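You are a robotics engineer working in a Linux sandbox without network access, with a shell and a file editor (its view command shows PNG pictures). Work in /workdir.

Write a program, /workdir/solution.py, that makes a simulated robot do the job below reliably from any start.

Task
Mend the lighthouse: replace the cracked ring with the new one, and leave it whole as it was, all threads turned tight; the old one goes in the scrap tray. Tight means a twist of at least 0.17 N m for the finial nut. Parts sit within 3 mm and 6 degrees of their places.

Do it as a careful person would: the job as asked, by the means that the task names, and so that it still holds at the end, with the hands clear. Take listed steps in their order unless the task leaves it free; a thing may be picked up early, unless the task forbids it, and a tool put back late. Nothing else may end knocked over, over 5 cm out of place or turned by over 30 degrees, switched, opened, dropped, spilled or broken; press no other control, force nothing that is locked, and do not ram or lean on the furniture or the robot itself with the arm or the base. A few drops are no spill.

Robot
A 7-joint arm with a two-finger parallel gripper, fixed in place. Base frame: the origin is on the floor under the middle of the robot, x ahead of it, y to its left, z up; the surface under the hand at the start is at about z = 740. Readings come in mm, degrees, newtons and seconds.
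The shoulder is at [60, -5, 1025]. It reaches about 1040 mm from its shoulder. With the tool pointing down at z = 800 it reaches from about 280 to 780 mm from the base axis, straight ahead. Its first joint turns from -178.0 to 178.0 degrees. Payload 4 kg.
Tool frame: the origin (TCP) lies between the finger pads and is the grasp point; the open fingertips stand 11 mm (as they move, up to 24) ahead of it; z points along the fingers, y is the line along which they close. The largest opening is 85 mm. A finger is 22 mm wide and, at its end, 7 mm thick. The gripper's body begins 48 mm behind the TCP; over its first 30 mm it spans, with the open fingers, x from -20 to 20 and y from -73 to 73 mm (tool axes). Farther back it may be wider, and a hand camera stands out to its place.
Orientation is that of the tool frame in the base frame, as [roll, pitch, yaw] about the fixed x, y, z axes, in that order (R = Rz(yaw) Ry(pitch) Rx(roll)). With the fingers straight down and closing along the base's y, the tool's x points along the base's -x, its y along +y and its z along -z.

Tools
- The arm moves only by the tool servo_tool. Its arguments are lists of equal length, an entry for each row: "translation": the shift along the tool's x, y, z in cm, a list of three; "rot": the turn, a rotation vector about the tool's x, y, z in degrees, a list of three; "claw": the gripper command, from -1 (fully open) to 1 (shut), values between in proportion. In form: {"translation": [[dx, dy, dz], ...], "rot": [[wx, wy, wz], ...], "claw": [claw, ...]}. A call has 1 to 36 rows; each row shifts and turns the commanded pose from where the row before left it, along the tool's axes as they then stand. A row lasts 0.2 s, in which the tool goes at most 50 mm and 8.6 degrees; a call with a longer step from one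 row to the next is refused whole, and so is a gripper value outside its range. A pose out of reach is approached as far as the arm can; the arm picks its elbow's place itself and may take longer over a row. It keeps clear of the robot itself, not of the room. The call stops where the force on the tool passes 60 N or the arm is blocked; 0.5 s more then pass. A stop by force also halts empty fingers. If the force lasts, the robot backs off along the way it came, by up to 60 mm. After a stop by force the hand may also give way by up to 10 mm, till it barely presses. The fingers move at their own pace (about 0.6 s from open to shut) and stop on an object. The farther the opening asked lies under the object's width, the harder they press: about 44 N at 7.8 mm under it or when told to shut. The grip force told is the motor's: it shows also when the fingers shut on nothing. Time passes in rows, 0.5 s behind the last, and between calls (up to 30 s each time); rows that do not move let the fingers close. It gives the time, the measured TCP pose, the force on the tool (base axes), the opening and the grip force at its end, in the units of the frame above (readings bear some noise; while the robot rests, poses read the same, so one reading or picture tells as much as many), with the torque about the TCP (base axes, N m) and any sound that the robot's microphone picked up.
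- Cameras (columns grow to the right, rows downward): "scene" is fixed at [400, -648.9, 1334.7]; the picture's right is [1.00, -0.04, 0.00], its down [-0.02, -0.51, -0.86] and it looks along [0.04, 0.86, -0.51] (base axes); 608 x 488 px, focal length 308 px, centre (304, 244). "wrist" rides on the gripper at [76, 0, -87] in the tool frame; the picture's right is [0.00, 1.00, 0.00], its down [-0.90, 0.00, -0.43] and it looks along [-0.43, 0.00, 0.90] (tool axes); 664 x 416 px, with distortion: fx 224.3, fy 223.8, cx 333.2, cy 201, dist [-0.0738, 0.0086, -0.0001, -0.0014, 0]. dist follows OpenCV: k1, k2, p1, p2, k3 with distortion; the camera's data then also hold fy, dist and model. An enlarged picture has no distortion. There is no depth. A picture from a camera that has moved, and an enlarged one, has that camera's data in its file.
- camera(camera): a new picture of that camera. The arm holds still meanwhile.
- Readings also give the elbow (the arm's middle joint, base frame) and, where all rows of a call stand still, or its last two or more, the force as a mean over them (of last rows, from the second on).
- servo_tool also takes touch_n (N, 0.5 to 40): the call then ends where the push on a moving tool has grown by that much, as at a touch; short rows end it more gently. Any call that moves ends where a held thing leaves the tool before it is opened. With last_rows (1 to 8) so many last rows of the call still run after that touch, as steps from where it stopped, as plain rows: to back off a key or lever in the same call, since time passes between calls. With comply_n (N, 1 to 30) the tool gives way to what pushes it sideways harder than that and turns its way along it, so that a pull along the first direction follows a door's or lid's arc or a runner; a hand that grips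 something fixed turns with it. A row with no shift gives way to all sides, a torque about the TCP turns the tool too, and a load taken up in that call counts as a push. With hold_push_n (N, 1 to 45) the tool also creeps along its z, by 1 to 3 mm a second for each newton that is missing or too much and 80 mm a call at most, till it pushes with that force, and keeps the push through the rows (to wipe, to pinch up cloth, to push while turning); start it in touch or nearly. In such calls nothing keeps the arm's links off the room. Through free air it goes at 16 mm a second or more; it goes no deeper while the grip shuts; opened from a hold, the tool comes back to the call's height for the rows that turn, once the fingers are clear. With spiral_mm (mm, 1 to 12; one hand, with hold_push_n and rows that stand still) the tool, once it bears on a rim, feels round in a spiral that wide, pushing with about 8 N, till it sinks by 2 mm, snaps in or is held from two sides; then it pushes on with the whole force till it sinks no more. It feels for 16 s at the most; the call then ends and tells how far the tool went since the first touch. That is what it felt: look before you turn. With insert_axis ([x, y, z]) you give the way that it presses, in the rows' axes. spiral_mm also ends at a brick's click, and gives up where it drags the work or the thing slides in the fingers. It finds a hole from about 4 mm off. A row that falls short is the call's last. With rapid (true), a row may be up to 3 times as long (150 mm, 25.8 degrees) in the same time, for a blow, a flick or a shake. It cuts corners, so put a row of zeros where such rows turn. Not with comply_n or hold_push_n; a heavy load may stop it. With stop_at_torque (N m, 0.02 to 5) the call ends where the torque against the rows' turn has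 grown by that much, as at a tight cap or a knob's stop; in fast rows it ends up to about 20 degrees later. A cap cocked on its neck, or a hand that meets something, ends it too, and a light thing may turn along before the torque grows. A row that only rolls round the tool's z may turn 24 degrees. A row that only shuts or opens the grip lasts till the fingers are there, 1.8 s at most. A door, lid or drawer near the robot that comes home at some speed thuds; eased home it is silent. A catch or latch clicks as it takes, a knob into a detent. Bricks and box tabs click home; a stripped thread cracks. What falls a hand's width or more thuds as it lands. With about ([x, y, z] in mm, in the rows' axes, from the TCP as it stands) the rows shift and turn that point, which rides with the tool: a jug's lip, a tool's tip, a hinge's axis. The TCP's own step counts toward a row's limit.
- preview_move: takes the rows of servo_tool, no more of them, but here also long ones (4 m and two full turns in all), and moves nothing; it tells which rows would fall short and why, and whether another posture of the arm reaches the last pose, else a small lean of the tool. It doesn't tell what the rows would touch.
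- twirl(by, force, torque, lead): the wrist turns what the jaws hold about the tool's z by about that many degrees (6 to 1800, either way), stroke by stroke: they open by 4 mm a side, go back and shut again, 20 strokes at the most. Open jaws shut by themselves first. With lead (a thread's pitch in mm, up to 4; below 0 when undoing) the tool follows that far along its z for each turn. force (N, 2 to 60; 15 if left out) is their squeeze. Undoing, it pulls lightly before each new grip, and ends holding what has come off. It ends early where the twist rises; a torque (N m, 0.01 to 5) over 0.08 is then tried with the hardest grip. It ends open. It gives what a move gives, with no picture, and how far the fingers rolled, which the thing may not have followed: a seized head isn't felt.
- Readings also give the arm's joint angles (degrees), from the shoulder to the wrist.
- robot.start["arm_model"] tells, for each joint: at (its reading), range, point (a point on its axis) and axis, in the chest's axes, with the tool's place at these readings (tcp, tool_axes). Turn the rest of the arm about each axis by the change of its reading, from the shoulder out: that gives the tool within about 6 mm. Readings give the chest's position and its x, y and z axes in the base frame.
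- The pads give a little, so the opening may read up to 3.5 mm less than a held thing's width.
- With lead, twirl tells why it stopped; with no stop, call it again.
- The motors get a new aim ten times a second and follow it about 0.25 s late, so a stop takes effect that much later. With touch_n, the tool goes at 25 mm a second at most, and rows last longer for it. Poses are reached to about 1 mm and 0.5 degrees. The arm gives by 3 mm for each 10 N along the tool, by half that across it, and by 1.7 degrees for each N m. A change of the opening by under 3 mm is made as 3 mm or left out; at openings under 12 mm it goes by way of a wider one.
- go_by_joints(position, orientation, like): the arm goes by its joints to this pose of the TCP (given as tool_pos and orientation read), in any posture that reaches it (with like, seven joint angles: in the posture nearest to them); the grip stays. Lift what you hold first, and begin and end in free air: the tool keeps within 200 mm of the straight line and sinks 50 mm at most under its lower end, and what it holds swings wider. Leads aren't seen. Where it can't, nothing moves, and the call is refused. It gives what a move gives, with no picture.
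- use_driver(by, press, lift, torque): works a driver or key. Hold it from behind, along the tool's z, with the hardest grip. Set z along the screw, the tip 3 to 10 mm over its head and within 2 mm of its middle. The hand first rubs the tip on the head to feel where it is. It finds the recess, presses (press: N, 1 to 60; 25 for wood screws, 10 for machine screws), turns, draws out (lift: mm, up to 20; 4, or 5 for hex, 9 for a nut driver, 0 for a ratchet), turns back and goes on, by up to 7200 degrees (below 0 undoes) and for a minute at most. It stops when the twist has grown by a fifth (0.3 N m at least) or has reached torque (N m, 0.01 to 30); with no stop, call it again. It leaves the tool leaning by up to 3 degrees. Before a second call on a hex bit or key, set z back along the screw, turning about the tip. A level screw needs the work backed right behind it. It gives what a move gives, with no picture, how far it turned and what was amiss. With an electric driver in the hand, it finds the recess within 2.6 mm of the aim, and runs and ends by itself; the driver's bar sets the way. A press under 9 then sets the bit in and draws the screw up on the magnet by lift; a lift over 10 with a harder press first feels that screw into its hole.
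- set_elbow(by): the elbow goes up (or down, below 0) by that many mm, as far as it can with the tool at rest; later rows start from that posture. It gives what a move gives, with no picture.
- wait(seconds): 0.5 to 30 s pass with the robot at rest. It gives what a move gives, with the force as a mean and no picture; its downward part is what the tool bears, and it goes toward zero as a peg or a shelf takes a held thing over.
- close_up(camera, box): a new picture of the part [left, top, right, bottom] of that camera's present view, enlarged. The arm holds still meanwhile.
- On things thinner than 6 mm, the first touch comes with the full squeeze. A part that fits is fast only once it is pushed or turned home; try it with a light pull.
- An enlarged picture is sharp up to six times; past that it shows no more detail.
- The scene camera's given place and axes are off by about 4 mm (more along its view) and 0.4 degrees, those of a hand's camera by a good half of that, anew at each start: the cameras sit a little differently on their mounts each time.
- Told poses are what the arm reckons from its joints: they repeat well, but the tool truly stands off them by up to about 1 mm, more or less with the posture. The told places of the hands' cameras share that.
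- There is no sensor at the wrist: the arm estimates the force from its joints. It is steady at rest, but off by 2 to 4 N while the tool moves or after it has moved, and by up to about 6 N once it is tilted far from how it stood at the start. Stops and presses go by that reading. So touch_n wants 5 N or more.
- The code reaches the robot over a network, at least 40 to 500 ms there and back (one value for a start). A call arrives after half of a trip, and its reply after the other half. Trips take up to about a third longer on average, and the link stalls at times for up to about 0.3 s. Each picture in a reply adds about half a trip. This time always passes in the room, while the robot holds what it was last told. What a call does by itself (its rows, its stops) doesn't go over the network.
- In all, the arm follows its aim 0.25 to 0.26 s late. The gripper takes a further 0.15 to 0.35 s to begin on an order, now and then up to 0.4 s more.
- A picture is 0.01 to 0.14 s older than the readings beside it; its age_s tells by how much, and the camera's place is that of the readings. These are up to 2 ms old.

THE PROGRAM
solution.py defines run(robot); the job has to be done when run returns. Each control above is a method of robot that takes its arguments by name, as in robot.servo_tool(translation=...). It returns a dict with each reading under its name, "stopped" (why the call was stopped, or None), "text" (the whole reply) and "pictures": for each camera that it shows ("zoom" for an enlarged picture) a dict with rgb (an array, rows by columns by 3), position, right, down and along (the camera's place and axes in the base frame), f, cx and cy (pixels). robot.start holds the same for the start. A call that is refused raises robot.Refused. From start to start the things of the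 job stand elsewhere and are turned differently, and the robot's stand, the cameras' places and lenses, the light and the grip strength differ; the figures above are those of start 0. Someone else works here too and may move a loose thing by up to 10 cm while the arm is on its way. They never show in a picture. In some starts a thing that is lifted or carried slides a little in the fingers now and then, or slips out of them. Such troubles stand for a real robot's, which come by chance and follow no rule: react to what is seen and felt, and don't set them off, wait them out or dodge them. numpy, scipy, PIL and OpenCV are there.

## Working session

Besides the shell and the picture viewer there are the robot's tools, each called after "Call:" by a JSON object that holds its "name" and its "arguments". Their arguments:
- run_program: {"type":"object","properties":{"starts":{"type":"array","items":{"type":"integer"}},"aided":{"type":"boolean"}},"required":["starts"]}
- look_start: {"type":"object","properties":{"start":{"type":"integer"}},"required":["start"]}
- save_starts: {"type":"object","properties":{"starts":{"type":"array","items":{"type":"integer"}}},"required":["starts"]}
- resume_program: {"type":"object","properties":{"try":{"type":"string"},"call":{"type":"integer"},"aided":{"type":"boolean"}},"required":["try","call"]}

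Start 0 reads:
time_s: 0.0
tool_pos: [392.0, 166.1, 1159.3]
orientation: [-180.0, 0.0, -180.0]
ft_force: [0.0, -0.1, 0.0]
ft_torque: [0.0, 0.03, 0.01]
width: 85.1
grip_force: 0.0
joint angles: [1.2, 10.0, -31.6, 76.3, 5.2, 95.2, 148.1]
elbow: [130.2, -5.0, 1439.9]
chest position: [-0.0, -0.1, 1025.0]
chest axes: [[1.0, -0.0002, 0.0], [0.0002, 1.0, 0.0], [0.0, 0.0, 1.0]]
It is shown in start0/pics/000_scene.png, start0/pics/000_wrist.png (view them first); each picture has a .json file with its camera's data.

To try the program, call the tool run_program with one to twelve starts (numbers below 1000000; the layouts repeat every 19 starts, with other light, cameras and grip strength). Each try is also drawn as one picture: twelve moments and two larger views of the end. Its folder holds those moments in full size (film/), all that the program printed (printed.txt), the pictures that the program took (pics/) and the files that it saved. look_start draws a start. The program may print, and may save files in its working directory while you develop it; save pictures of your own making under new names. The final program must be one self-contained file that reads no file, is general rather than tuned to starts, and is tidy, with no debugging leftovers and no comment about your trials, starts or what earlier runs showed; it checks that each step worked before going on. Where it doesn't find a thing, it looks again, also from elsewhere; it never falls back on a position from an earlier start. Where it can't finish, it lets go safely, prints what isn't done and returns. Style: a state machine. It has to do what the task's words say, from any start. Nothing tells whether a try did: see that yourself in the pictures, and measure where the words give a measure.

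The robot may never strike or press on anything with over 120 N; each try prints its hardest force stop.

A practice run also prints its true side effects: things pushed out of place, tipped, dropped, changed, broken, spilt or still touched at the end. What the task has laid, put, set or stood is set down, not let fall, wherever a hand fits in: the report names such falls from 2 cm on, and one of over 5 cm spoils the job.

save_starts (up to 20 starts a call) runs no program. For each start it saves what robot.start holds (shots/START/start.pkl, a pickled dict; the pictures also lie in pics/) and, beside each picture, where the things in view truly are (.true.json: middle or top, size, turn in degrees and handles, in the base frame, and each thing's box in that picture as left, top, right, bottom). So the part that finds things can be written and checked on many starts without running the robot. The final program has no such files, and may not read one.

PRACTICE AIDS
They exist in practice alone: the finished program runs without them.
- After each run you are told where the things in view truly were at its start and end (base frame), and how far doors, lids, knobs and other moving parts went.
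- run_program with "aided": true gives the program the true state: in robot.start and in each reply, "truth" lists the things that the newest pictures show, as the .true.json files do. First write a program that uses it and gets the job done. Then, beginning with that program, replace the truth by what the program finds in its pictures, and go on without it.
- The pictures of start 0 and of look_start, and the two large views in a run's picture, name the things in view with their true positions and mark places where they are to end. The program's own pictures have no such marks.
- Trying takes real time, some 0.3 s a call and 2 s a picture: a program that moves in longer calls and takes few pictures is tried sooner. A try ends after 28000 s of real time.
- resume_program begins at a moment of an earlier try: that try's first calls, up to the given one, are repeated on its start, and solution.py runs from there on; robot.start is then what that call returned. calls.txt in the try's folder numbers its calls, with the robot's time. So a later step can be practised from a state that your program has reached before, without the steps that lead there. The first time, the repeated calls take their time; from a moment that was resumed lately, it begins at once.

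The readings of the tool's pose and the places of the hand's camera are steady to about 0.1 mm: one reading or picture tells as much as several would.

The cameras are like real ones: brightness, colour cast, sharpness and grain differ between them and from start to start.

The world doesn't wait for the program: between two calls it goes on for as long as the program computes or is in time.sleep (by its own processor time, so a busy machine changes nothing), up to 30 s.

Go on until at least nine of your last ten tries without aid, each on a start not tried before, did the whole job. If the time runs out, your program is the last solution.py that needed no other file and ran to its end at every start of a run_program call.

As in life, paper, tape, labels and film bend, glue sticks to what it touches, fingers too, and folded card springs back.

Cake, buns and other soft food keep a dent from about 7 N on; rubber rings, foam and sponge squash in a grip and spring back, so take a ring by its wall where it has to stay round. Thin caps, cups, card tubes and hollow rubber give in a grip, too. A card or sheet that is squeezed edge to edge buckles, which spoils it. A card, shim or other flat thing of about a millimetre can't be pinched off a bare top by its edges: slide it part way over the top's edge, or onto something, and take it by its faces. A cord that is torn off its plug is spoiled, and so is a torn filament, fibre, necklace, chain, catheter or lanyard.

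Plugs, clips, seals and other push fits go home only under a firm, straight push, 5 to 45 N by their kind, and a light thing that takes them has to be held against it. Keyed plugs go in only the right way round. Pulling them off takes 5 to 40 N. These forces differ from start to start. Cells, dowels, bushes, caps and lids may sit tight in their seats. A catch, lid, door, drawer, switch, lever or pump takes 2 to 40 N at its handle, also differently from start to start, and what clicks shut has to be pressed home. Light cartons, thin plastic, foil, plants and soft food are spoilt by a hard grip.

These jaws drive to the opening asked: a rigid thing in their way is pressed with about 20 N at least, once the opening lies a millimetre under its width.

```bash
cd /workdir; ls -laR . | head -50; cat start0/pics/*.json
```

```text
.:
total 16
drwxr-xr-x  4 agent agent 4096 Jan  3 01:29 .
drwxr-xr-x 22 root  root  4096 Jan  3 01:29 ..
drwxr-xr-x  2 agent agent 4096 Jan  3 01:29 pics
drwxr-xr-x  3 agent agent 4096 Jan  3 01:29 start0

./pics:
total 8
drwxr-xr-x 2 agent agent 4096 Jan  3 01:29 .
drwxr-xr-x 4 agent agent 4096 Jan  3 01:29 ..

./start0:
total 12
drwxr-xr-x 3 agent agent 4096 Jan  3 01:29 .
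drwxr-xr-x 4 agent agent 4096 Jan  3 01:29 ..
drwxr-xr-x 2 agent agent 4096 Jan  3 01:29 pics

./start0/pics:
total 852
drwxr-xr-x 2 agent agent   4096 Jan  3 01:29 .
drwxr-xr-x 3 agent agent   4096 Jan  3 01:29 ..
-rw-r--r-- 1 agent agent    196 Jan  1  1970 000_scene.json
-rw-r--r-- 1 agent agent 435096 Jan  1  1970 000_scene.png
-rw-r--r-- 1 agent agent    271 Jan  1  1970 000_wrist.json
-rw-r--r-- 1 agent agent 417161 Jan  1  1970 000_wrist.png
{"position": [400.0, -648.9, 1334.7], "right": [0.999, -0.0445, 0.0], "down": [-0.0225, -0.5052, -0.8627], "along": [0.0384, 0.8619, -0.5057], "f": 308.2, "cx": 304.0, "cy": 244.0, "age_s": 0.117}{"position": [316.5, 165.8, 1247.0], "right": [0.0, 1.0, -0.0008], "down": [0.9029, 0.0004, 0.4298], "along": [0.4298, -0.0008, -0.9029], "f": 224.3, "cx": 333.2, "cy": 201.0, "fy": 223.8, "dist": [-0.0738, 0.0086, -0.0001, -0.0014, 0], "model": "radial", "age_s": 0.111}
```

View /workdir/start0/pics/000_scene.png

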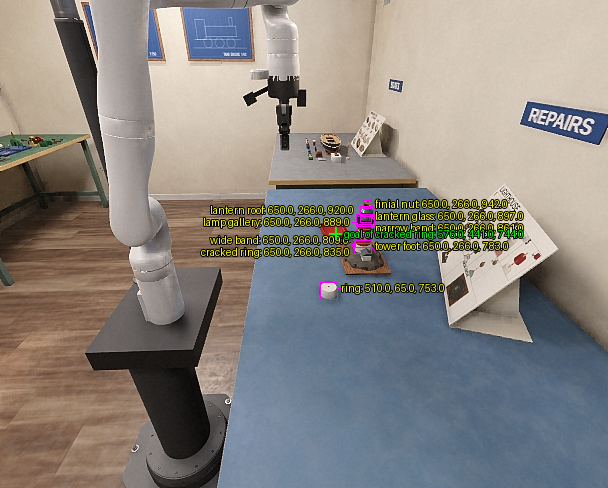

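View /workdir/start0/pics/000_wrist.png

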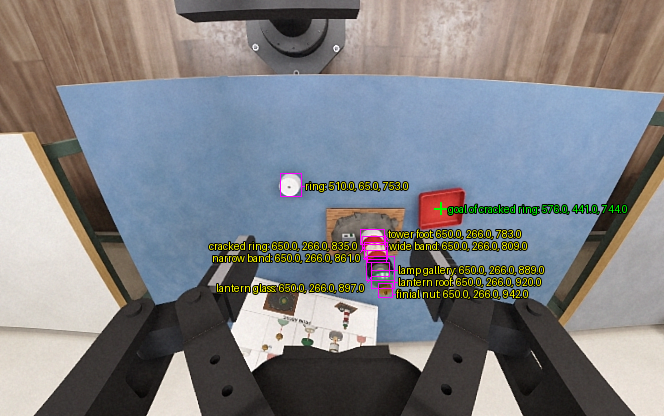

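Call:
{"name": "save_starts", "arguments": {"starts": [0,1,2,3,4,5,6,7,8,9,10,11,12,13,14,15,16,17,18]}}

```text
shots/0: start.pkl, pics/000_scene.true.json, pics/000_wrist.true.json
shots/1: start.pkl, pics/000_scene.true.json, pics/000_wrist.true.json
shots/2: start.pkl, pics/000_scene.true.json, pics/000_wrist.true.json
shots/3: start.pkl, pics/000_scene.true.json, pics/000_wrist.true.json
shots/4: start.pkl, pics/000_scene.true.json, pics/000_wrist.true.json
shots/5: start.pkl, pics/000_scene.true.json, pics/000_wrist.true.json
shots/6: start.pkl, pics/000_scene.true.json, pics/000_wrist.true.json
shots/7: start.pkl, pics/000_scene.true.json, pics/000_wrist.true.json
shots/8: start.pkl, pics/000_scene.true.json, pics/000_wrist.true.json
shots/9: start.pkl, pics/000_scene.true.json, pics/000_wrist.true.json
shots/10: start.pkl, pics/000_scene.true.json, pics/000_wrist.true.json
shots/11: start.pkl, pics/000_scene.true.json, pics/000_wrist.true.json
shots/12: start.pkl, pics/000_scene.true.json, pics/000_wrist.true.json
shots/13: start.pkl, pics/000_scene.true.json, pics/000_wrist.true.json
shots/14: start.pkl, pics/000_scene.true.json, pics/000_wrist.true.json
shots/15: start.pkl, pics/000_scene.true.json, pics/000_wrist.true.json
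shots/16: start.pkl, pics/000_scene.true.json, pics/000_wrist.true.json
shots/17: start.pkl, pics/000_scene.true.json, pics/000_wrist.true.json
shots/18: start.pkl, pics/000_scene.true.json, pics/000_wrist.true.json
```

```bash
cd /workdir; ls -R shots | head -30; cat shots/0/pics/*.true.json; nproc; python3 -c "import cv2,scipy,numpy;print(cv2.__version__,scipy.__version__,numpy.__version__)"; pip list 2>/dev/null
```

```text
shots:
0
1
10
11
12
13
14
15
16
17
18
2
3
4
5
6
7
8
9

shots/0:
pics
start.pkl

shots/0/pics:
000_scene.json
000_scene.png
000_scene.true.json
000_wrist.json
{"time_s": 0.0, "things": [{"name": "tower foot", "centre": [650.0, 266.0, 783.0], "size": [58.0, 58.0, 26.0], "yaw": -90.0, "tilt": 0, "foot_top_z": [770.0, 796.0], "box": [354, 243, 371, 253]}, {"name": "wide band", "centre": [650.0, 266.0, 809.0], "size": [54.0, 54.0, 26.0], "yaw": -90.0, "tilt": 0, "foot_top_z": [796.0, 822.0], "box": [355, 236, 371, 247]}, {"name": "ring", "centre": [510.0, 65.0, 753.0], "size": [50.0, 50.0, 26.0], "yaw": -142.0, "tilt": 0, "foot_top_z": [740.0, 766.0], "box": [320, 282, 337, 299]}, {"name": "narrow band", "centre": [650.0, 266.0, 861.0], "size": [46.0, 46.0, 26.0], "yaw": -90.0, "tilt": 0, "foot_top_z": [848.0, 874.0], "box": [357, 224, 371, 233]}, {"name": "lamp gallery", "centre": [650.0, 266.0, 889.0], "size": [58.0, 58.0, 31.0], "yaw": -90.0, "tilt": 0, "foot_top_z": [874.0, 905.0], "box": [356, 214, 374, 226]}, {"name": "lantern glass", "centre": [650.0, 266.0, 897.0], "size": [38.0, 38.0, 26.0], "yaw": -90.0, "tilt": 0, "foot_top_z": [884.0, 910.0], "box": [360, 214, 371, 222]}, {"name": "lantern roof", "centre": [650.0, 266.0, 920.0], "size": [44.0, 44.0, 20.0], "yaw": -90.0, "tilt": 0, "foot_top_z": [910.0, 930.0], "box": [360, 206, 373, 216]},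 {"name": "finial nut", "centre": [650.0, 266.0, 942.0], "size": [25.0, 25.0, 24.0], "yaw": -90.0, "tilt": 0, "foot_top_z": [930.0, 954.0], "box": [363, 200, 371, 208]}, {"name": "cracked ring", "centre": [650.0, 266.0, 835.0], "size": [50.0, 50.0, 26.0], "yaw": -90.0, "tilt": 0, "foot_top_z": [822.0, 848.0], "box": [356, 229, 371, 240]}, {"name": "scrap tray", "top": [576.0, 441.0, 744.0], "size": [104.0, 94.0], "yaw": -81.0}]}{"time_s": 0.0, "things": [{"name": "tower foot", "centre": [650.0, 266.0, 783.0], "size": [58.0, 58.0, 26.0], "yaw": -90.0, "tilt": 0, "foot_top_z": [770.0, 796.0], "box": [360, 229, 384, 244]}, {"name": "wide band", "centre": [650.0, 266.0, 809.0], "size": [54.0, 54.0, 26.0], "yaw": -90.0, "tilt": 0, "foot_top_z": [796.0, 822.0], "box": [362, 236, 385, 250]}, {"name": "ring", "centre": [510.0, 65.0, 753.0], "size": [50.0, 50.0, 26.0], "yaw": -142.0, "tilt": 0, "foot_top_z": [740.0, 766.0], "box": [280, 173, 301, 196]}, {"name": "narrow band", "centre": [650.0, 266.0, 861.0], "size": [46.0, 46.0, 26.0], "yaw": -90.0, "tilt": 0, "foot_top_z": [848.0, 874.0], "box": [367, 250, 386, 262]}, {"name": "lamp gallery", "centre": [650.0, 266.0, 889.0], "size": [58.0, 58.0, 31.0], "yaw": -90.0, "tilt": 0, "foot_top_z": [874.0, 905.0], "box": [366, 256, 394, 280]}, {"name": "lantern glass", "centre": [650.0, 266.0, 897.0], "size": [38.0, 38.0, 26.0], "yaw": -90.0, "tilt": 0, "foot_top_z": [884.0, 910.0], "box": [371, 262, 389, 276]}, {"name": "lantern roof", "centre": [650.0, 266.0, 920.0], "size": [44.0, 44.0, 20.0], "yaw": -90.0, "tilt": 0, "foot_top_z": [910.0, 930.0], "box": [371, 270, 394, 288]}, {"name": "finial nut", "centre": [650.0, 266.0, 942.0], "size": [25.0, 25.0, 24.0], "yaw": -90.0, "tilt": 0, "foot_top_z": [930.0, 954.0], "box": [378, 283, 392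, 297]}, {"name": "cracked ring", "centre": [650.0, 266.0, 835.0], "size": [50.0, 50.0, 26.0], "yaw": -90.0, "tilt": 0, "foot_top_z": [822.0, 848.0], "box": [364, 242, 387, 259]}, {"name": "scrap tray", "top": [576.0, 441.0, 744.0], "size": [104.0, 94.0], "yaw": -81.0}]}2
4.12.0 1.16.1 2.3.5
```

```bash
cd /workdir; cat > dump.py <<'E'
import json,pickle,numpy as np
for s in range(19):
    d=pickle.load(open(f'shots/{s}/start.pkl','rb'))
    if s==0:
        for k,v in d.items():
            if k!='pictures': print(k,':',v)
        print({k:{a:b for a,b in v.items() if a!='rgb'} for k,v in d['pictures'].items()})
    print('==',s,d['tool_pos'],d['orientation'],d['chest_position'] if 'chest_position' in d else '', d['pictures']['scene']['position'])
    th={}
    for c in ('scene','wrist'):
        for t in json.load(open(f'shots/{s}/pics/000_{c}.true.json'))['things']:
            th[t['name']]=t
    for n,t in th.items():
        print('   ',n,t.get('centre',t.get('top')),t['size'],t['yaw'],t.get('foot_top_z'))
E
python3 dump.py
```

```text
stopped : None
text : time_s: 0.0
tool_pos: [392.0, 166.1, 1159.3]
orientation: [-180.0, 0.0, -180.0]
ft_force: [0.0, -0.1, 0.0]
ft_torque: [0.0, 0.03, 0.01]
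width: 85.1
grip_force: 0.0
joint angles: [1.2, 10.0, -31.6, 76.3, 5.2, 95.2, 148.1]
elbow: [130.2, -5.0, 1439.9]
chest position: [-0.0, -0.1, 1025.0]
chest axes: [[1.0, -0.0002, 0.0], [0.0002, 1.0, 0.0], [0.0, 0.0, 1.0]]
time_s : 0.0
tool_pos : [392.0, 166.1, 1159.3]
orientation : [-180.0, 0.0, -180.0]
ft_force : [0.0, -0.1, 0.0]
ft_torque : [0.0, 0.03, 0.01]
width : 85.1
grip_force : 0.0
joint angles : [1.2, 10.0, -31.6, 76.3, 5.2, 95.2, 148.1]
elbow : [130.2, -5.0, 1439.9]
chest position : [-0.0, -0.1, 1025.0]
chest axes : [[1.0, -0.0002, 0.0], [0.0002, 1.0, 0.0], [0.0, 0.0, 1.0]]
arm_model : {'at': [1.17, 9.97, -31.6, 76.26, 5.24, 95.19, 148.09], 'range': [[-175.0, 175.0], [-126.0, 126.0], [-175.0, 175.0], [2.0, 145.0], [-175.0, 175.0], [-117.0, 117.0], [-175.0, 175.0]], 'point': [[60.0, 0.0, -128.4], [60.1, -5.4, 0.0], [96.7, -11.0, 207.2], [129.7, -4.9, 415.0], [302.5, 110.1, 434.5], [392.0, 166.0, 444.1], [391.9, 166.2, 276.6]], 'axis': [[0.0, 0.0, 1.0], [-0.0203, 0.9998, 0.0], [-0.1731, -0.0035, -0.9849], [-0.5332, 0.8411, 0.0907], [-0.8455, -0.5262, -0.0907], [-0.5284, 0.849, -0.0002], [-0.0002, 0.0001, 1.0]], 'slides': [False, False, False, False, False, False, False], 'tcp': [392.0, 166.1, 134.6], 'tool_axes': [[-1.0, 0.0002, -0.0002], [0.0002, 1.0, -0.0001], [0.0002, -0.0001, -1.0]]}
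{'scene': {'position': array([ 400. , -648.9, 1334.7]), 'right': array([ 0.999 , -0.0445,  0.    ]), 'down': array([-0.0225, -0.5052, -0.8627]), 'along': array([ 0.0384,  0.8619, -0.5057]), 'f': 308.2, 'cx': 304.0, 'cy': 244.0, 'age_s': 0.117}, 'wrist': {'position': array([ 316.5,  165.8, 1247. ]), 'right': array([ 0.e+00,  1.e+00, -8.e-04]), 'down': array([9.029e-01, 4.000e-04, 4.298e-01]), 'along': array([ 4.298e-01, -8.000e-04, -9.029e-01]), 'f': 224.3, 'cx': 333.2, 'cy': 201.0, 'fy': 223.8, 'dist': array([-0.0738,  0.0086, -0.0001, -0.0014,  0.    ]), 'model': 'radial', 'age_s': 0.111}}
== 0 [392.0, 166.1, 1159.3] [-180.0, 0.0, -180.0]  [ 400.  -648.9 1334.7]
    tower foot [650.0, 266.0, 783.0] [58.0, 58.0, 26.0] -90.0 [770.0, 796.0]
    wide band [650.0, 266.0, 809.0] [54.0, 54.0, 26.0] -90.0 [796.0, 822.0]
    ring [510.0, 65.0, 753.0] [50.0, 50.0, 26.0] -142.0 [740.0, 766.0]
    narrow band [650.0, 266.0, 861.0] [46.0, 46.0, 26.0] -90.0 [848.0, 874.0]
    lamp gallery [650.0, 266.0, 889.0] [58.0, 58.0, 31.0] -90.0 [874.0, 905.0]
    lantern glass [650.0, 266.0, 897.0] [38.0, 38.0, 26.0] -90.0 [884.0, 910.0]
    lantern roof [650.0, 266.0, 920.0] [44.0, 44.0, 20.0] -90.0 [910.0, 930.0]
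    finial nut [650.0, 266.0, 942.0] [25.0, 25.0, 24.0] -90.0 [930.0, 954.0]
    cracked ring [650.0, 266.0, 835.0] [50.0, 50.0, 26.0] -90.0 [822.0, 848.0]
    scrap tray [576.0, 441.0, 744.0] [104.0, 94.0] -81.0 None
== 1 [411.6, 204.1, 1114.4] [179.9, 0.0, 180.0]  [ 400.3 -649.  1494.6]
    tower foot [550.0, 216.0, 783.0] [58.0, 58.0, 26.0] -90.0 [770.0, 796.0]
    wide band [550.0, 216.0, 809.0] [54.0, 54.0, 26.0] -90.0 [796.0, 822.0]
    ring [575.0, -101.0, 753.0] [50.0, 50.0, 26.0] 63.0 [740.0, 766.0]
    narrow band [550.0, 216.0, 861.0] [46.0, 46.0, 26.0] -90.0 [848.0, 874.0]
    lamp gallery [550.0, 216.0, 889.0] [58.0, 58.0, 31.0] -90.0 [874.0, 905.0]
    lantern glass [550.0, 216.0, 897.0] [38.0, 38.0, 26.0] -90.0 [884.0, 910.0]
    lantern roof [550.0, 216.0, 920.0] [44.0, 44.0, 20.0] -90.0 [910.0, 930.0]
    finial nut [550.0, 216.0, 942.0] [25.0, 25.0, 24.0] -90.0 [930.0, 954.0]
    cracked ring [550.0, 216.0, 835.0] [50.0, 50.0, 26.0] -90.0 [822.0, 848.0]
    scrap tray [556.0, 395.0, 751.0] [110.0, 100.0, 22.0] -68.0 [740.0, 762.0]
    rock base [550.0, 200.0, 839.0] [200.0, 150.0, 199.0] -90.0 [740.0, 939.0]
== 2 [340.1, 309.7, 1100.6] [-180.0, 0.0, -180.0]  [ 399.9 -648.9 1494.8]
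    tower foot [550.0, 266.0, 783.0] [58.0, 58.0, 26.0] -90.0 [770.0, 796.0]
    wide band [550.0, 266.0, 809.0] [54.0, 54.0, 26.0] -90.0 [796.0, 822.0]
    ring [540.0, 62.0, 753.0] [50.0, 50.0, 26.0] -115.0 [740.0, 766.0]
    narrow band [550.0, 266.0, 861.0] [46.0, 46.0, 26.0] -90.0 [848.0, 874.0]
    lamp gallery [550.0, 266.0, 889.0] [58.0, 58.0, 31.0] -90.0 [874.0, 905.0]
    lantern glass [550.0, 266.0, 897.0] [38.0, 38.0, 26.0] -90.0 [884.0, 910.0]
    lantern roof [550.0, 266.0, 920.0] [44.0, 44.0, 20.0] -90.0 [910.0, 930.0]
    finial nut [550.0, 266.0, 942.0] [25.0, 25.0, 24.0] -90.0 [930.0, 954.0]
    cracked ring [550.0, 266.0, 835.0] [50.0, 50.0, 26.0] -90.0 [822.0, 848.0]
    scrap tray [563.0, 457.0, 751.0] [110.0, 100.0, 22.0] -114.0 [740.0, 762.0]
    rock base [550.0, 250.0, 839.0] [200.0, 150.0, 199.0] -90.0 [740.0, 939.0]
== 3 [221.1, 304.3, 1150.6] [180.0, 0.0, 180.0]  [ 400.5 -499.2 1494.5]
    tower foot [550.0, 116.0, 783.0] [58.0, 58.0, 26.0] -90.0 [770.0, 796.0]
    wide band [550.0, 116.0, 809.0] [54.0, 54.0, 26.0] -90.0 [796.0, 822.0]
    ring [585.0, -91.0, 753.0] [50.0, 50.0, 26.0] 138.0 [740.0, 766.0]
    narrow band [550.0, 116.0, 861.0] [46.0, 46.0, 26.0] -90.0 [848.0, 874.0]
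    lamp gallery [550.0, 116.0, 889.0] [58.0, 58.0, 31.0] -90.0 [874.0, 905.0]
    lantern glass [550.0, 116.0, 897.0] [38.0, 38.0, 26.0] -90.0 [884.0, 910.0]
    lantern roof [550.0, 116.0, 920.0] [44.0, 44.0, 20.0] -90.0 [910.0, 930.0]
    finial nut [550.0, 116.0, 942.0] [25.0, 25.0, 24.0] -90.0 [930.0, 954.0]
    cracked ring [550.0, 116.0, 835.0] [50.0, 50.0, 26.0] -90.0 [822.0, 848.0]
    scrap tray [553.0, 349.0, 744.0] [104.0, 94.0] -125.0 None
== 4 [427.2, 169.7, 1080.7] [180.0, 0.0, 180.0]  [ 220.4 -648.9 1334.9]
    tower foot [550.0, 316.0, 783.0] [58.0, 58.0, 26.0] -90.0 [770.0, 796.0]
    wide band [550.0, 316.0, 809.0] [54.0, 54.0, 26.0] -90.0 [796.0, 822.0]
    ring [549.0, 98.0, 753.0] [50.0, 50.0, 26.0] 144.0 [740.0, 766.0]
    narrow band [550.0, 316.0, 861.0] [46.0, 46.0, 26.0] -90.0 [848.0, 874.0]
    lamp gallery [550.0, 316.0, 889.0] [58.0, 58.0, 31.0] -90.0 [874.0, 905.0]
    lantern glass [550.0, 316.0, 897.0] [38.0, 38.0, 26.0] -90.0 [884.0, 910.0]
    lantern roof [550.0, 316.0, 920.0] [44.0, 44.0, 20.0] -90.0 [910.0, 930.0]
    finial nut [550.0, 316.0, 942.0] [25.0, 25.0, 24.0] -90.0 [930.0, 954.0]
    cracked ring [550.0, 316.0, 835.0] [50.0, 50.0, 26.0] -90.0 [822.0, 848.0]
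    scrap tray [518.0, 523.0, 744.0] [104.0, 94.0] -61.0 None
    rock base [550.0, 300.0, 839.0] [200.0, 150.0, 199.0] -90.0 [740.0, 939.0]
== 5 [374.1, -44.5, 1166.9] [179.9, 0.1, 179.9]  [ 399.9 -648.9 1334.9]
    tower foot [600.0, 216.0, 783.0] [58.0, 58.0, 26.0] -90.0 [770.0, 796.0]
    wide band [600.0, 216.0, 809.0] [54.0, 54.0, 26.0] -90.0 [796.0, 822.0]
    ring [726.0, 5.0, 753.0] [50.0, 50.0, 26.0] -50.0 [740.0, 766.0]
    narrow band [600.0, 216.0, 861.0] [46.0, 46.0, 26.0] -90.0 [848.0, 874.0]
    lamp gallery [600.0, 216.0, 889.0] [58.0, 58.0, 31.0] -90.0 [874.0, 905.0]
    lantern glass [600.0, 216.0, 897.0] [38.0, 38.0, 26.0] -90.0 [884.0, 910.0]
    lantern roof [600.0, 216.0, 920.0] [44.0, 44.0, 20.0] -90.0 [910.0, 930.0]
    finial nut [600.0, 216.0, 942.0] [25.0, 25.0, 24.0] -90.0 [930.0, 954.0]
    cracked ring [600.0, 216.0, 835.0] [50.0, 50.0, 26.0] -90.0 [822.0, 848.0]
    scrap tray [684.0, 383.0, 744.0] [104.0, 94.0] -79.0 None
== 6 [374.0, 43.3, 1145.8] [-179.9, 0.0, 179.9]  [ 399.7 -649.  1334.7]
    tower foot [600.0, 166.0, 783.0] [58.0, 58.0, 26.0] -90.0 [770.0, 796.0]
    wide band [600.0, 166.0, 809.0] [54.0, 54.0, 26.0] -90.0 [796.0, 822.0]
    ring [533.0, -41.0, 753.0] [50.0, 50.0, 26.0] -139.0 [740.0, 766.0]
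    narrow band [600.0, 166.0, 861.0] [46.0, 46.0, 26.0] -90.0 [848.0, 874.0]
    lamp gallery [600.0, 166.0, 889.0] [58.0, 58.0, 31.0] -90.0 [874.0, 905.0]
    lantern glass [600.0, 166.0, 897.0] [38.0, 38.0, 26.0] -90.0 [884.0, 910.0]
    lantern roof [600.0, 166.0, 920.0] [44.0, 44.0, 20.0] -90.0 [910.0, 930.0]
    finial nut [600.0, 166.0, 942.0] [25.0, 25.0, 24.0] -90.0 [930.0, 954.0]
    cracked ring [600.0, 166.0, 835.0] [50.0, 50.0, 26.0] -90.0 [822.0, 848.0]
    scrap tray [489.0, 339.0, 744.0] [104.0, 94.0] -86.0 None
== 7 [429.6, 80.9, 1152.7] [180.0, 0.0, 180.0]  [ 400.2 -649.1 1334.6]
    tower foot [600.0, 216.0, 783.0] [58.0, 58.0, 26.0] -90.0 [770.0, 796.0]
    wide band [600.0, 216.0, 809.0] [54.0, 54.0, 26.0] -90.0 [796.0, 822.0]
    ring [531.0, -41.0, 753.0] [50.0, 50.0, 26.0] 117.0 [740.0, 766.0]
    narrow band [600.0, 216.0, 861.0] [46.0, 46.0, 26.0] -90.0 [848.0, 874.0]
    lamp gallery [600.0, 216.0, 889.0] [58.0, 58.0, 31.0] -90.0 [874.0, 905.0]
    lantern glass [600.0, 216.0, 897.0] [38.0, 38.0, 26.0] -90.0 [884.0, 910.0]
    lantern roof [600.0, 216.0, 920.0] [44.0, 44.0, 20.0] -90.0 [910.0, 930.0]
    finial nut [600.0, 216.0, 942.0] [25.0, 25.0, 24.0] -90.0 [930.0, 954.0]
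    cracked ring [600.0, 216.0, 835.0] [50.0, 50.0, 26.0] -90.0 [822.0, 848.0]
    scrap tray [617.0, 415.0, 744.0] [104.0, 94.0] -109.0 None
    rock base [600.0, 200.0, 839.0] [200.0, 150.0, 199.0] -90.0 [740.0, 939.0]
== 8 [-114.5, -358.0, 1083.7] [-180.0, 0.0, 179.9]  [ 399.5  498.9 1495. ]
    tower foot [266.0, -550.0, 783.0] [58.0, 58.0, 26.0] 180.0 [770.0, 796.0]
    wide band [266.0, -550.0, 809.0] [54.0, 54.0, 26.0] 180.0 [796.0, 822.0]
    ring [58.0, -608.0, 753.0] [50.0, 50.0, 26.0] 178.0 [740.0, 766.0]
    narrow band [266.0, -550.0, 861.0] [46.0, 46.0, 26.0] 180.0 [848.0, 874.0]
    lamp gallery [266.0, -550.0, 889.0] [58.0, 58.0, 31.0] 180.0 [874.0, 905.0]
    lantern glass [266.0, -550.0, 897.0] [38.0, 38.0, 26.0] 180.0 [884.0, 910.0]
    lantern roof [266.0, -550.0, 920.0] [44.0, 44.0, 20.0] 180.0 [910.0, 930.0]
    cracked ring [266.0, -550.0, 835.0] [50.0, 50.0, 26.0] 180.0 [822.0, 848.0]
    scrap tray [449.0, -557.0, 744.0] [104.0, 94.0] -171.0 None
== 9 [406.7, -118.3, 1117.2] [179.9, 0.1, -180.0]  [ 399.5 -649.1 1334.6]
    tower foot [550.0, 166.0, 783.0] [58.0, 58.0, 26.0] -90.0 [770.0, 796.0]
    wide band [550.0, 166.0, 809.0] [54.0, 54.0, 26.0] -90.0 [796.0, 822.0]
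    ring [408.0, 79.0, 753.0] [50.0, 50.0, 26.0] 42.0 [740.0, 766.0]
    narrow band [550.0, 166.0, 861.0] [46.0, 46.0, 26.0] -90.0 [848.0, 874.0]
    lamp gallery [550.0, 166.0, 889.0] [58.0, 58.0, 31.0] -90.0 [874.0, 905.0]
    lantern glass [550.0, 166.0, 897.0] [38.0, 38.0, 26.0] -90.0 [884.0, 910.0]
    lantern roof [550.0, 166.0, 920.0] [44.0, 44.0, 20.0] -90.0 [910.0, 930.0]
    finial nut [550.0, 166.0, 942.0] [25.0, 25.0, 24.0] -90.0 [930.0, 954.0]
    cracked ring [550.0, 166.0, 835.0] [50.0, 50.0, 26.0] -90.0 [822.0, 848.0]
    scrap tray [616.0, 362.0, 744.0] [104.0, 94.0] -106.0 None
== 10 [434.8, -149.6, 1138.3] [-180.0, 0.0, 180.0]  [ 400.2 -499.  1334.7]
    tower foot [600.0, 116.0, 783.0] [58.0, 58.0, 26.0] -90.0 [770.0, 796.0]
    wide band [600.0, 116.0, 809.0] [54.0, 54.0, 26.0] -90.0 [796.0, 822.0]
    ring [544.0, -140.0, 753.0] [50.0, 50.0, 26.0] -92.0 [740.0, 766.0]
    narrow band [600.0, 116.0, 861.0] [46.0, 46.0, 26.0] -90.0 [848.0, 874.0]
    lamp gallery [600.0, 116.0, 889.0] [58.0, 58.0, 31.0] -90.0 [874.0, 905.0]
    lantern glass [600.0, 116.0, 897.0] [38.0, 38.0, 26.0] -90.0 [884.0, 910.0]
    lantern roof [600.0, 116.0, 920.0] [44.0, 44.0, 20.0] -90.0 [910.0, 930.0]
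    finial nut [600.0, 116.0, 942.0] [25.0, 25.0, 24.0] -90.0 [930.0, 954.0]
    cracked ring [600.0, 116.0, 835.0] [50.0, 50.0, 26.0] -90.0 [822.0, 848.0]
    scrap tray [534.0, 301.0, 744.0] [104.0, 94.0] -94.0 None
== 11 [437.3, -8.3, 1127.3] [-180.0, 0.1, 179.9]  [ 400.6 -648.9 1334.8]
    tower foot [550.0, 166.0, 783.0] [58.0, 58.0, 26.0] -90.0 [770.0, 796.0]
    wide band [550.0, 166.0, 809.0] [54.0, 54.0, 26.0] -90.0 [796.0, 822.0]
    ring [631.0, -45.0, 753.0] [50.0, 50.0, 26.0] 168.0 [740.0, 766.0]
    narrow band [550.0, 166.0, 861.0] [46.0, 46.0, 26.0] -90.0 [848.0, 874.0]
    lamp gallery [550.0, 166.0, 889.0] [58.0, 58.0, 31.0] -90.0 [874.0, 905.0]
    lantern glass [550.0, 166.0, 897.0] [38.0, 38.0, 26.0] -90.0 [884.0, 910.0]
    lantern roof [550.0, 166.0, 920.0] [44.0, 44.0, 20.0] -90.0 [910.0, 930.0]
    finial nut [550.0, 166.0, 942.0] [25.0, 25.0, 24.0] -90.0 [930.0, 954.0]
    cracked ring [550.0, 166.0, 835.0] [50.0, 50.0, 26.0] -90.0 [822.0, 848.0]
    scrap tray [605.0, 376.0, 744.0] [104.0, 94.0] -63.0 None
    rock base [550.0, 150.0, 839.0] [200.0, 150.0, 199.0] -90.0 [740.0, 939.0]
== 12 [375.8, 23.5, 1160.0] [179.9, 0.1, 179.9]  [ 400.5 -648.9 1335.1]
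    tower foot [550.0, 216.0, 783.0] [58.0, 58.0, 26.0] -90.0 [770.0, 796.0]
    wide band [550.0, 216.0, 809.0] [54.0, 54.0, 26.0] -90.0 [796.0, 822.0]
    ring [635.0, -28.0, 753.0] [50.0, 50.0, 26.0] -122.0 [740.0, 766.0]
    narrow band [550.0, 216.0, 861.0] [46.0, 46.0, 26.0] -90.0 [848.0, 874.0]
    lamp gallery [550.0, 216.0, 889.0] [58.0, 58.0, 31.0] -90.0 [874.0, 905.0]
    lantern glass [550.0, 216.0, 897.0] [38.0, 38.0, 26.0] -90.0 [884.0, 910.0]
    lantern roof [550.0, 216.0, 920.0] [44.0, 44.0, 20.0] -90.0 [910.0, 930.0]
    finial nut [550.0, 216.0, 942.0] [25.0, 25.0, 24.0] -90.0 [930.0, 954.0]
    cracked ring [550.0, 216.0, 835.0] [50.0, 50.0, 26.0] -90.0 [822.0, 848.0]
    scrap tray [616.0, 408.0, 744.0] [104.0, 94.0] -93.0 None
== 13 [363.2, 99.8, 1188.5] [179.9, 0.2, -179.9]  [ 399.5 -648.9 1335. ]
    tower foot [650.0, 216.0, 783.0] [58.0, 58.0, 26.0] -90.0 [770.0, 796.0]
    wide band [650.0, 216.0, 809.0] [54.0, 54.0, 26.0] -90.0 [796.0, 822.0]
    ring [722.0, 23.0, 753.0] [50.0, 50.0, 26.0] -87.0 [740.0, 766.0]
    narrow band [650.0, 216.0, 861.0] [46.0, 46.0, 26.0] -90.0 [848.0, 874.0]
    lamp gallery [650.0, 216.0, 889.0] [58.0, 58.0, 31.0] -90.0 [874.0, 905.0]
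    lantern glass [650.0, 216.0, 897.0] [38.0, 38.0, 26.0] -90.0 [884.0, 910.0]
    lantern roof [650.0, 216.0, 920.0] [44.0, 44.0, 20.0] -90.0 [910.0, 930.0]
    finial nut [650.0, 216.0, 942.0] [25.0, 25.0, 24.0] -90.0 [930.0, 954.0]
    cracked ring [650.0, 216.0, 835.0] [50.0, 50.0, 26.0] -90.0 [822.0, 848.0]
    scrap tray [658.0, 395.0, 744.0] [104.0, 94.0] -102.0 None
== 14 [272.7, 259.2, 1125.7] [180.0, 0.0, 180.0]  [ 399.5 -649.1 1334.6]
    tower foot [550.0, 216.0, 783.0] [58.0, 58.0, 26.0] -90.0 [770.0, 796.0]
    wide band [550.0, 216.0, 809.0] [54.0, 54.0, 26.0] -90.0 [796.0, 822.0]
    ring [411.0, 38.0, 753.0] [50.0, 50.0, 26.0] 80.0 [740.0, 766.0]
    narrow band [550.0, 216.0, 861.0] [46.0, 46.0, 26.0] -90.0 [848.0, 874.0]
    lamp gallery [550.0, 216.0, 889.0] [58.0, 58.0, 31.0] -90.0 [874.0, 905.0]
    lantern glass [550.0, 216.0, 897.0] [38.0, 38.0, 26.0] -90.0 [884.0, 910.0]
    lantern roof [550.0, 216.0, 920.0] [44.0, 44.0, 20.0] -90.0 [910.0, 930.0]
    finial nut [550.0, 216.0, 942.0] [25.0, 25.0, 24.0] -90.0 [930.0, 954.0]
    cracked ring [550.0, 216.0, 835.0] [50.0, 50.0, 26.0] -90.0 [822.0, 848.0]
    scrap tray [472.0, 425.0, 744.0] [104.0, 94.0] -86.0 None
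== 15 [339.1, 163.0, 1151.7] [180.0, 0.0, 180.0]  [ 400.3 -648.9 1335. ]
    tower foot [550.0, 166.0, 783.0] [58.0, 58.0, 26.0] -90.0 [770.0, 796.0]
    wide band [550.0, 166.0, 809.0] [54.0, 54.0, 26.0] -90.0 [796.0, 822.0]
    ring [690.0, 46.0, 753.0] [50.0, 50.0, 26.0] -9.0 [740.0, 766.0]
    narrow band [550.0, 166.0, 861.0] [46.0, 46.0, 26.0] -90.0 [848.0, 874.0]
    lamp gallery [550.0, 166.0, 889.0] [58.0, 58.0, 31.0] -90.0 [874.0, 905.0]
    lantern glass [550.0, 166.0, 897.0] [38.0, 38.0, 26.0] -90.0 [884.0, 910.0]
    lantern roof [550.0, 166.0, 920.0] [44.0, 44.0, 20.0] -90.0 [910.0, 930.0]
    finial nut [550.0, 166.0, 942.0] [25.0, 25.0, 24.0] -90.0 [930.0, 954.0]
    cracked ring [550.0, 166.0, 835.0] [50.0, 50.0, 26.0] -90.0 [822.0, 848.0]
    scrap tray [566.0, 397.0, 744.0] [104.0, 94.0] -90.0 None
    rock base [550.0, 150.0, 839.0] [200.0, 150.0, 199.0] -90.0 [740.0, 939.0]
== 16 [359.9, 112.4, 1188.6] [179.9, 0.2, 180.0]  [ 399.7 -649.  1494.6]
    tower foot [550.0, 216.0, 783.0] [58.0, 58.0, 26.0] -90.0 [770.0, 796.0]
    wide band [550.0, 216.0, 809.0] [54.0, 54.0, 26.0] -90.0 [796.0, 822.0]
    ring [503.0, -21.0, 753.0] [50.0, 50.0, 26.0] 55.0 [740.0, 766.0]
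    narrow band [550.0, 216.0, 861.0] [46.0, 46.0, 26.0] -90.0 [848.0, 874.0]
    lamp gallery [550.0, 216.0, 889.0] [58.0, 58.0, 31.0] -90.0 [874.0, 905.0]
    lantern glass [550.0, 216.0, 897.0] [38.0, 38.0, 26.0] -90.0 [884.0, 910.0]
    lantern roof [550.0, 216.0, 920.0] [44.0, 44.0, 20.0] -90.0 [910.0, 930.0]
    finial nut [550.0, 216.0, 942.0] [25.0, 25.0, 24.0] -90.0 [930.0, 954.0]
    cracked ring [550.0, 216.0, 835.0] [50.0, 50.0, 26.0] -90.0 [822.0, 848.0]
    scrap tray [608.0, 411.0, 744.0] [104.0, 94.0] -86.0 None
== 17 [450.5, 92.5, 1128.3] [179.9, 0.1, 179.9]  [ 220.8  649.4 1334.6]
    tower foot [600.0, 116.0, 783.0] [58.0, 58.0, 26.0] -90.0 [770.0, 796.0]
    wide band [600.0, 116.0, 809.0] [54.0, 54.0, 26.0] -90.0 [796.0, 822.0]
    ring [516.0, -67.0, 753.0] [50.0, 50.0, 26.0] -152.0 [740.0, 766.0]
    narrow band [600.0, 116.0, 861.0] [46.0, 46.0, 26.0] -90.0 [848.0, 874.0]
    lamp gallery [600.0, 116.0, 889.0] [58.0, 58.0, 31.0] -90.0 [874.0, 905.0]
    lantern glass [600.0, 116.0, 897.0] [38.0, 38.0, 26.0] -90.0 [884.0, 910.0]
    lantern roof [600.0, 116.0, 920.0] [44.0, 44.0, 20.0] -90.0 [910.0, 930.0]
    finial nut [600.0, 116.0, 942.0] [25.0, 25.0, 24.0] -90.0 [930.0, 954.0]
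    cracked ring [600.0, 116.0, 835.0] [50.0, 50.0, 26.0] -90.0 [822.0, 848.0]
    scrap tray [595.0, 282.0, 744.0] [104.0, 94.0] -79.0 None
    rock base [600.0, 100.0, 839.0] [200.0, 150.0, 199.0] -90.0 [740.0, 939.0]
== 18 [311.1, 338.8, 1098.1] [180.0, 0.0, -180.0]  [ 399.5 -649.3 1494.4]
    tower foot [550.0, 266.0, 783.0] [58.0, 58.0, 26.0] -90.0 [770.0, 796.0]
    wide band [550.0, 266.0, 809.0] [54.0, 54.0, 26.0] -90.0 [796.0, 822.0]
    ring [551.0, 44.0, 753.0] [50.0, 50.0, 26.0] -40.0 [740.0, 766.0]
    narrow band [550.0, 266.0, 861.0] [46.0, 46.0, 26.0] -90.0 [848.0, 874.0]
    lamp gallery [550.0, 266.0, 889.0] [58.0, 58.0, 31.0] -90.0 [874.0, 905.0]
    lantern glass [550.0, 266.0, 897.0] [38.0, 38.0, 26.0] -90.0 [884.0, 910.0]
    lantern roof [550.0, 266.0, 920.0] [44.0, 44.0, 20.0] -90.0 [910.0, 930.0]
    finial nut [550.0, 266.0, 942.0] [25.0, 25.0, 24.0] -90.0 [930.0, 954.0]
    cracked ring [550.0, 266.0, 835.0] [50.0, 50.0, 26.0] -90.0 [822.0, 848.0]
    scrap tray [597.0, 437.0, 744.0] [104.0, 94.0] -90.0 None
    rock base [550.0, 250.0, 839.0] [200.0, 150.0, 199.0] -90.0 [740.0, 939.0]
```

```bash
cd /workdir; cat > mont.py <<'E'
import sys,pickle,numpy as np,cv2
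def tile(ims,cols):
    h=max(i.shape[0] for i in ims);w=max(i.shape[1] for i in ims)
    rows=(len(ims)+cols-1)//cols
    o=np.zeros((rows*h,cols*w,3),np.uint8)
    for k,i in enumerate(ims):
        o[k//cols*h:k//cols*h+i.shape[0],k%cols*w:k%cols*w+i.shape[1]]=i
    return o
if __name__=='__main__':
  for c in ('scene','wrist'):
    for n,ss in enumerate((range(0,9),range(9,19))):
        ims=[]
        for s in ss:
            i=pickle.load(open(f'shots/{s}/start.pkl','rb'))['pictures'][c]['rgb'][:,:,::-1].copy()
            cv2.putText(i,str(s),(5,25),0,1,(0,255,255),2)
            ims.append(i)
        cv2.imwrite(f'pics/m_{c}{n}.png',tile(ims,3))
E
python3 mont.py
```

```text
(no output)
```

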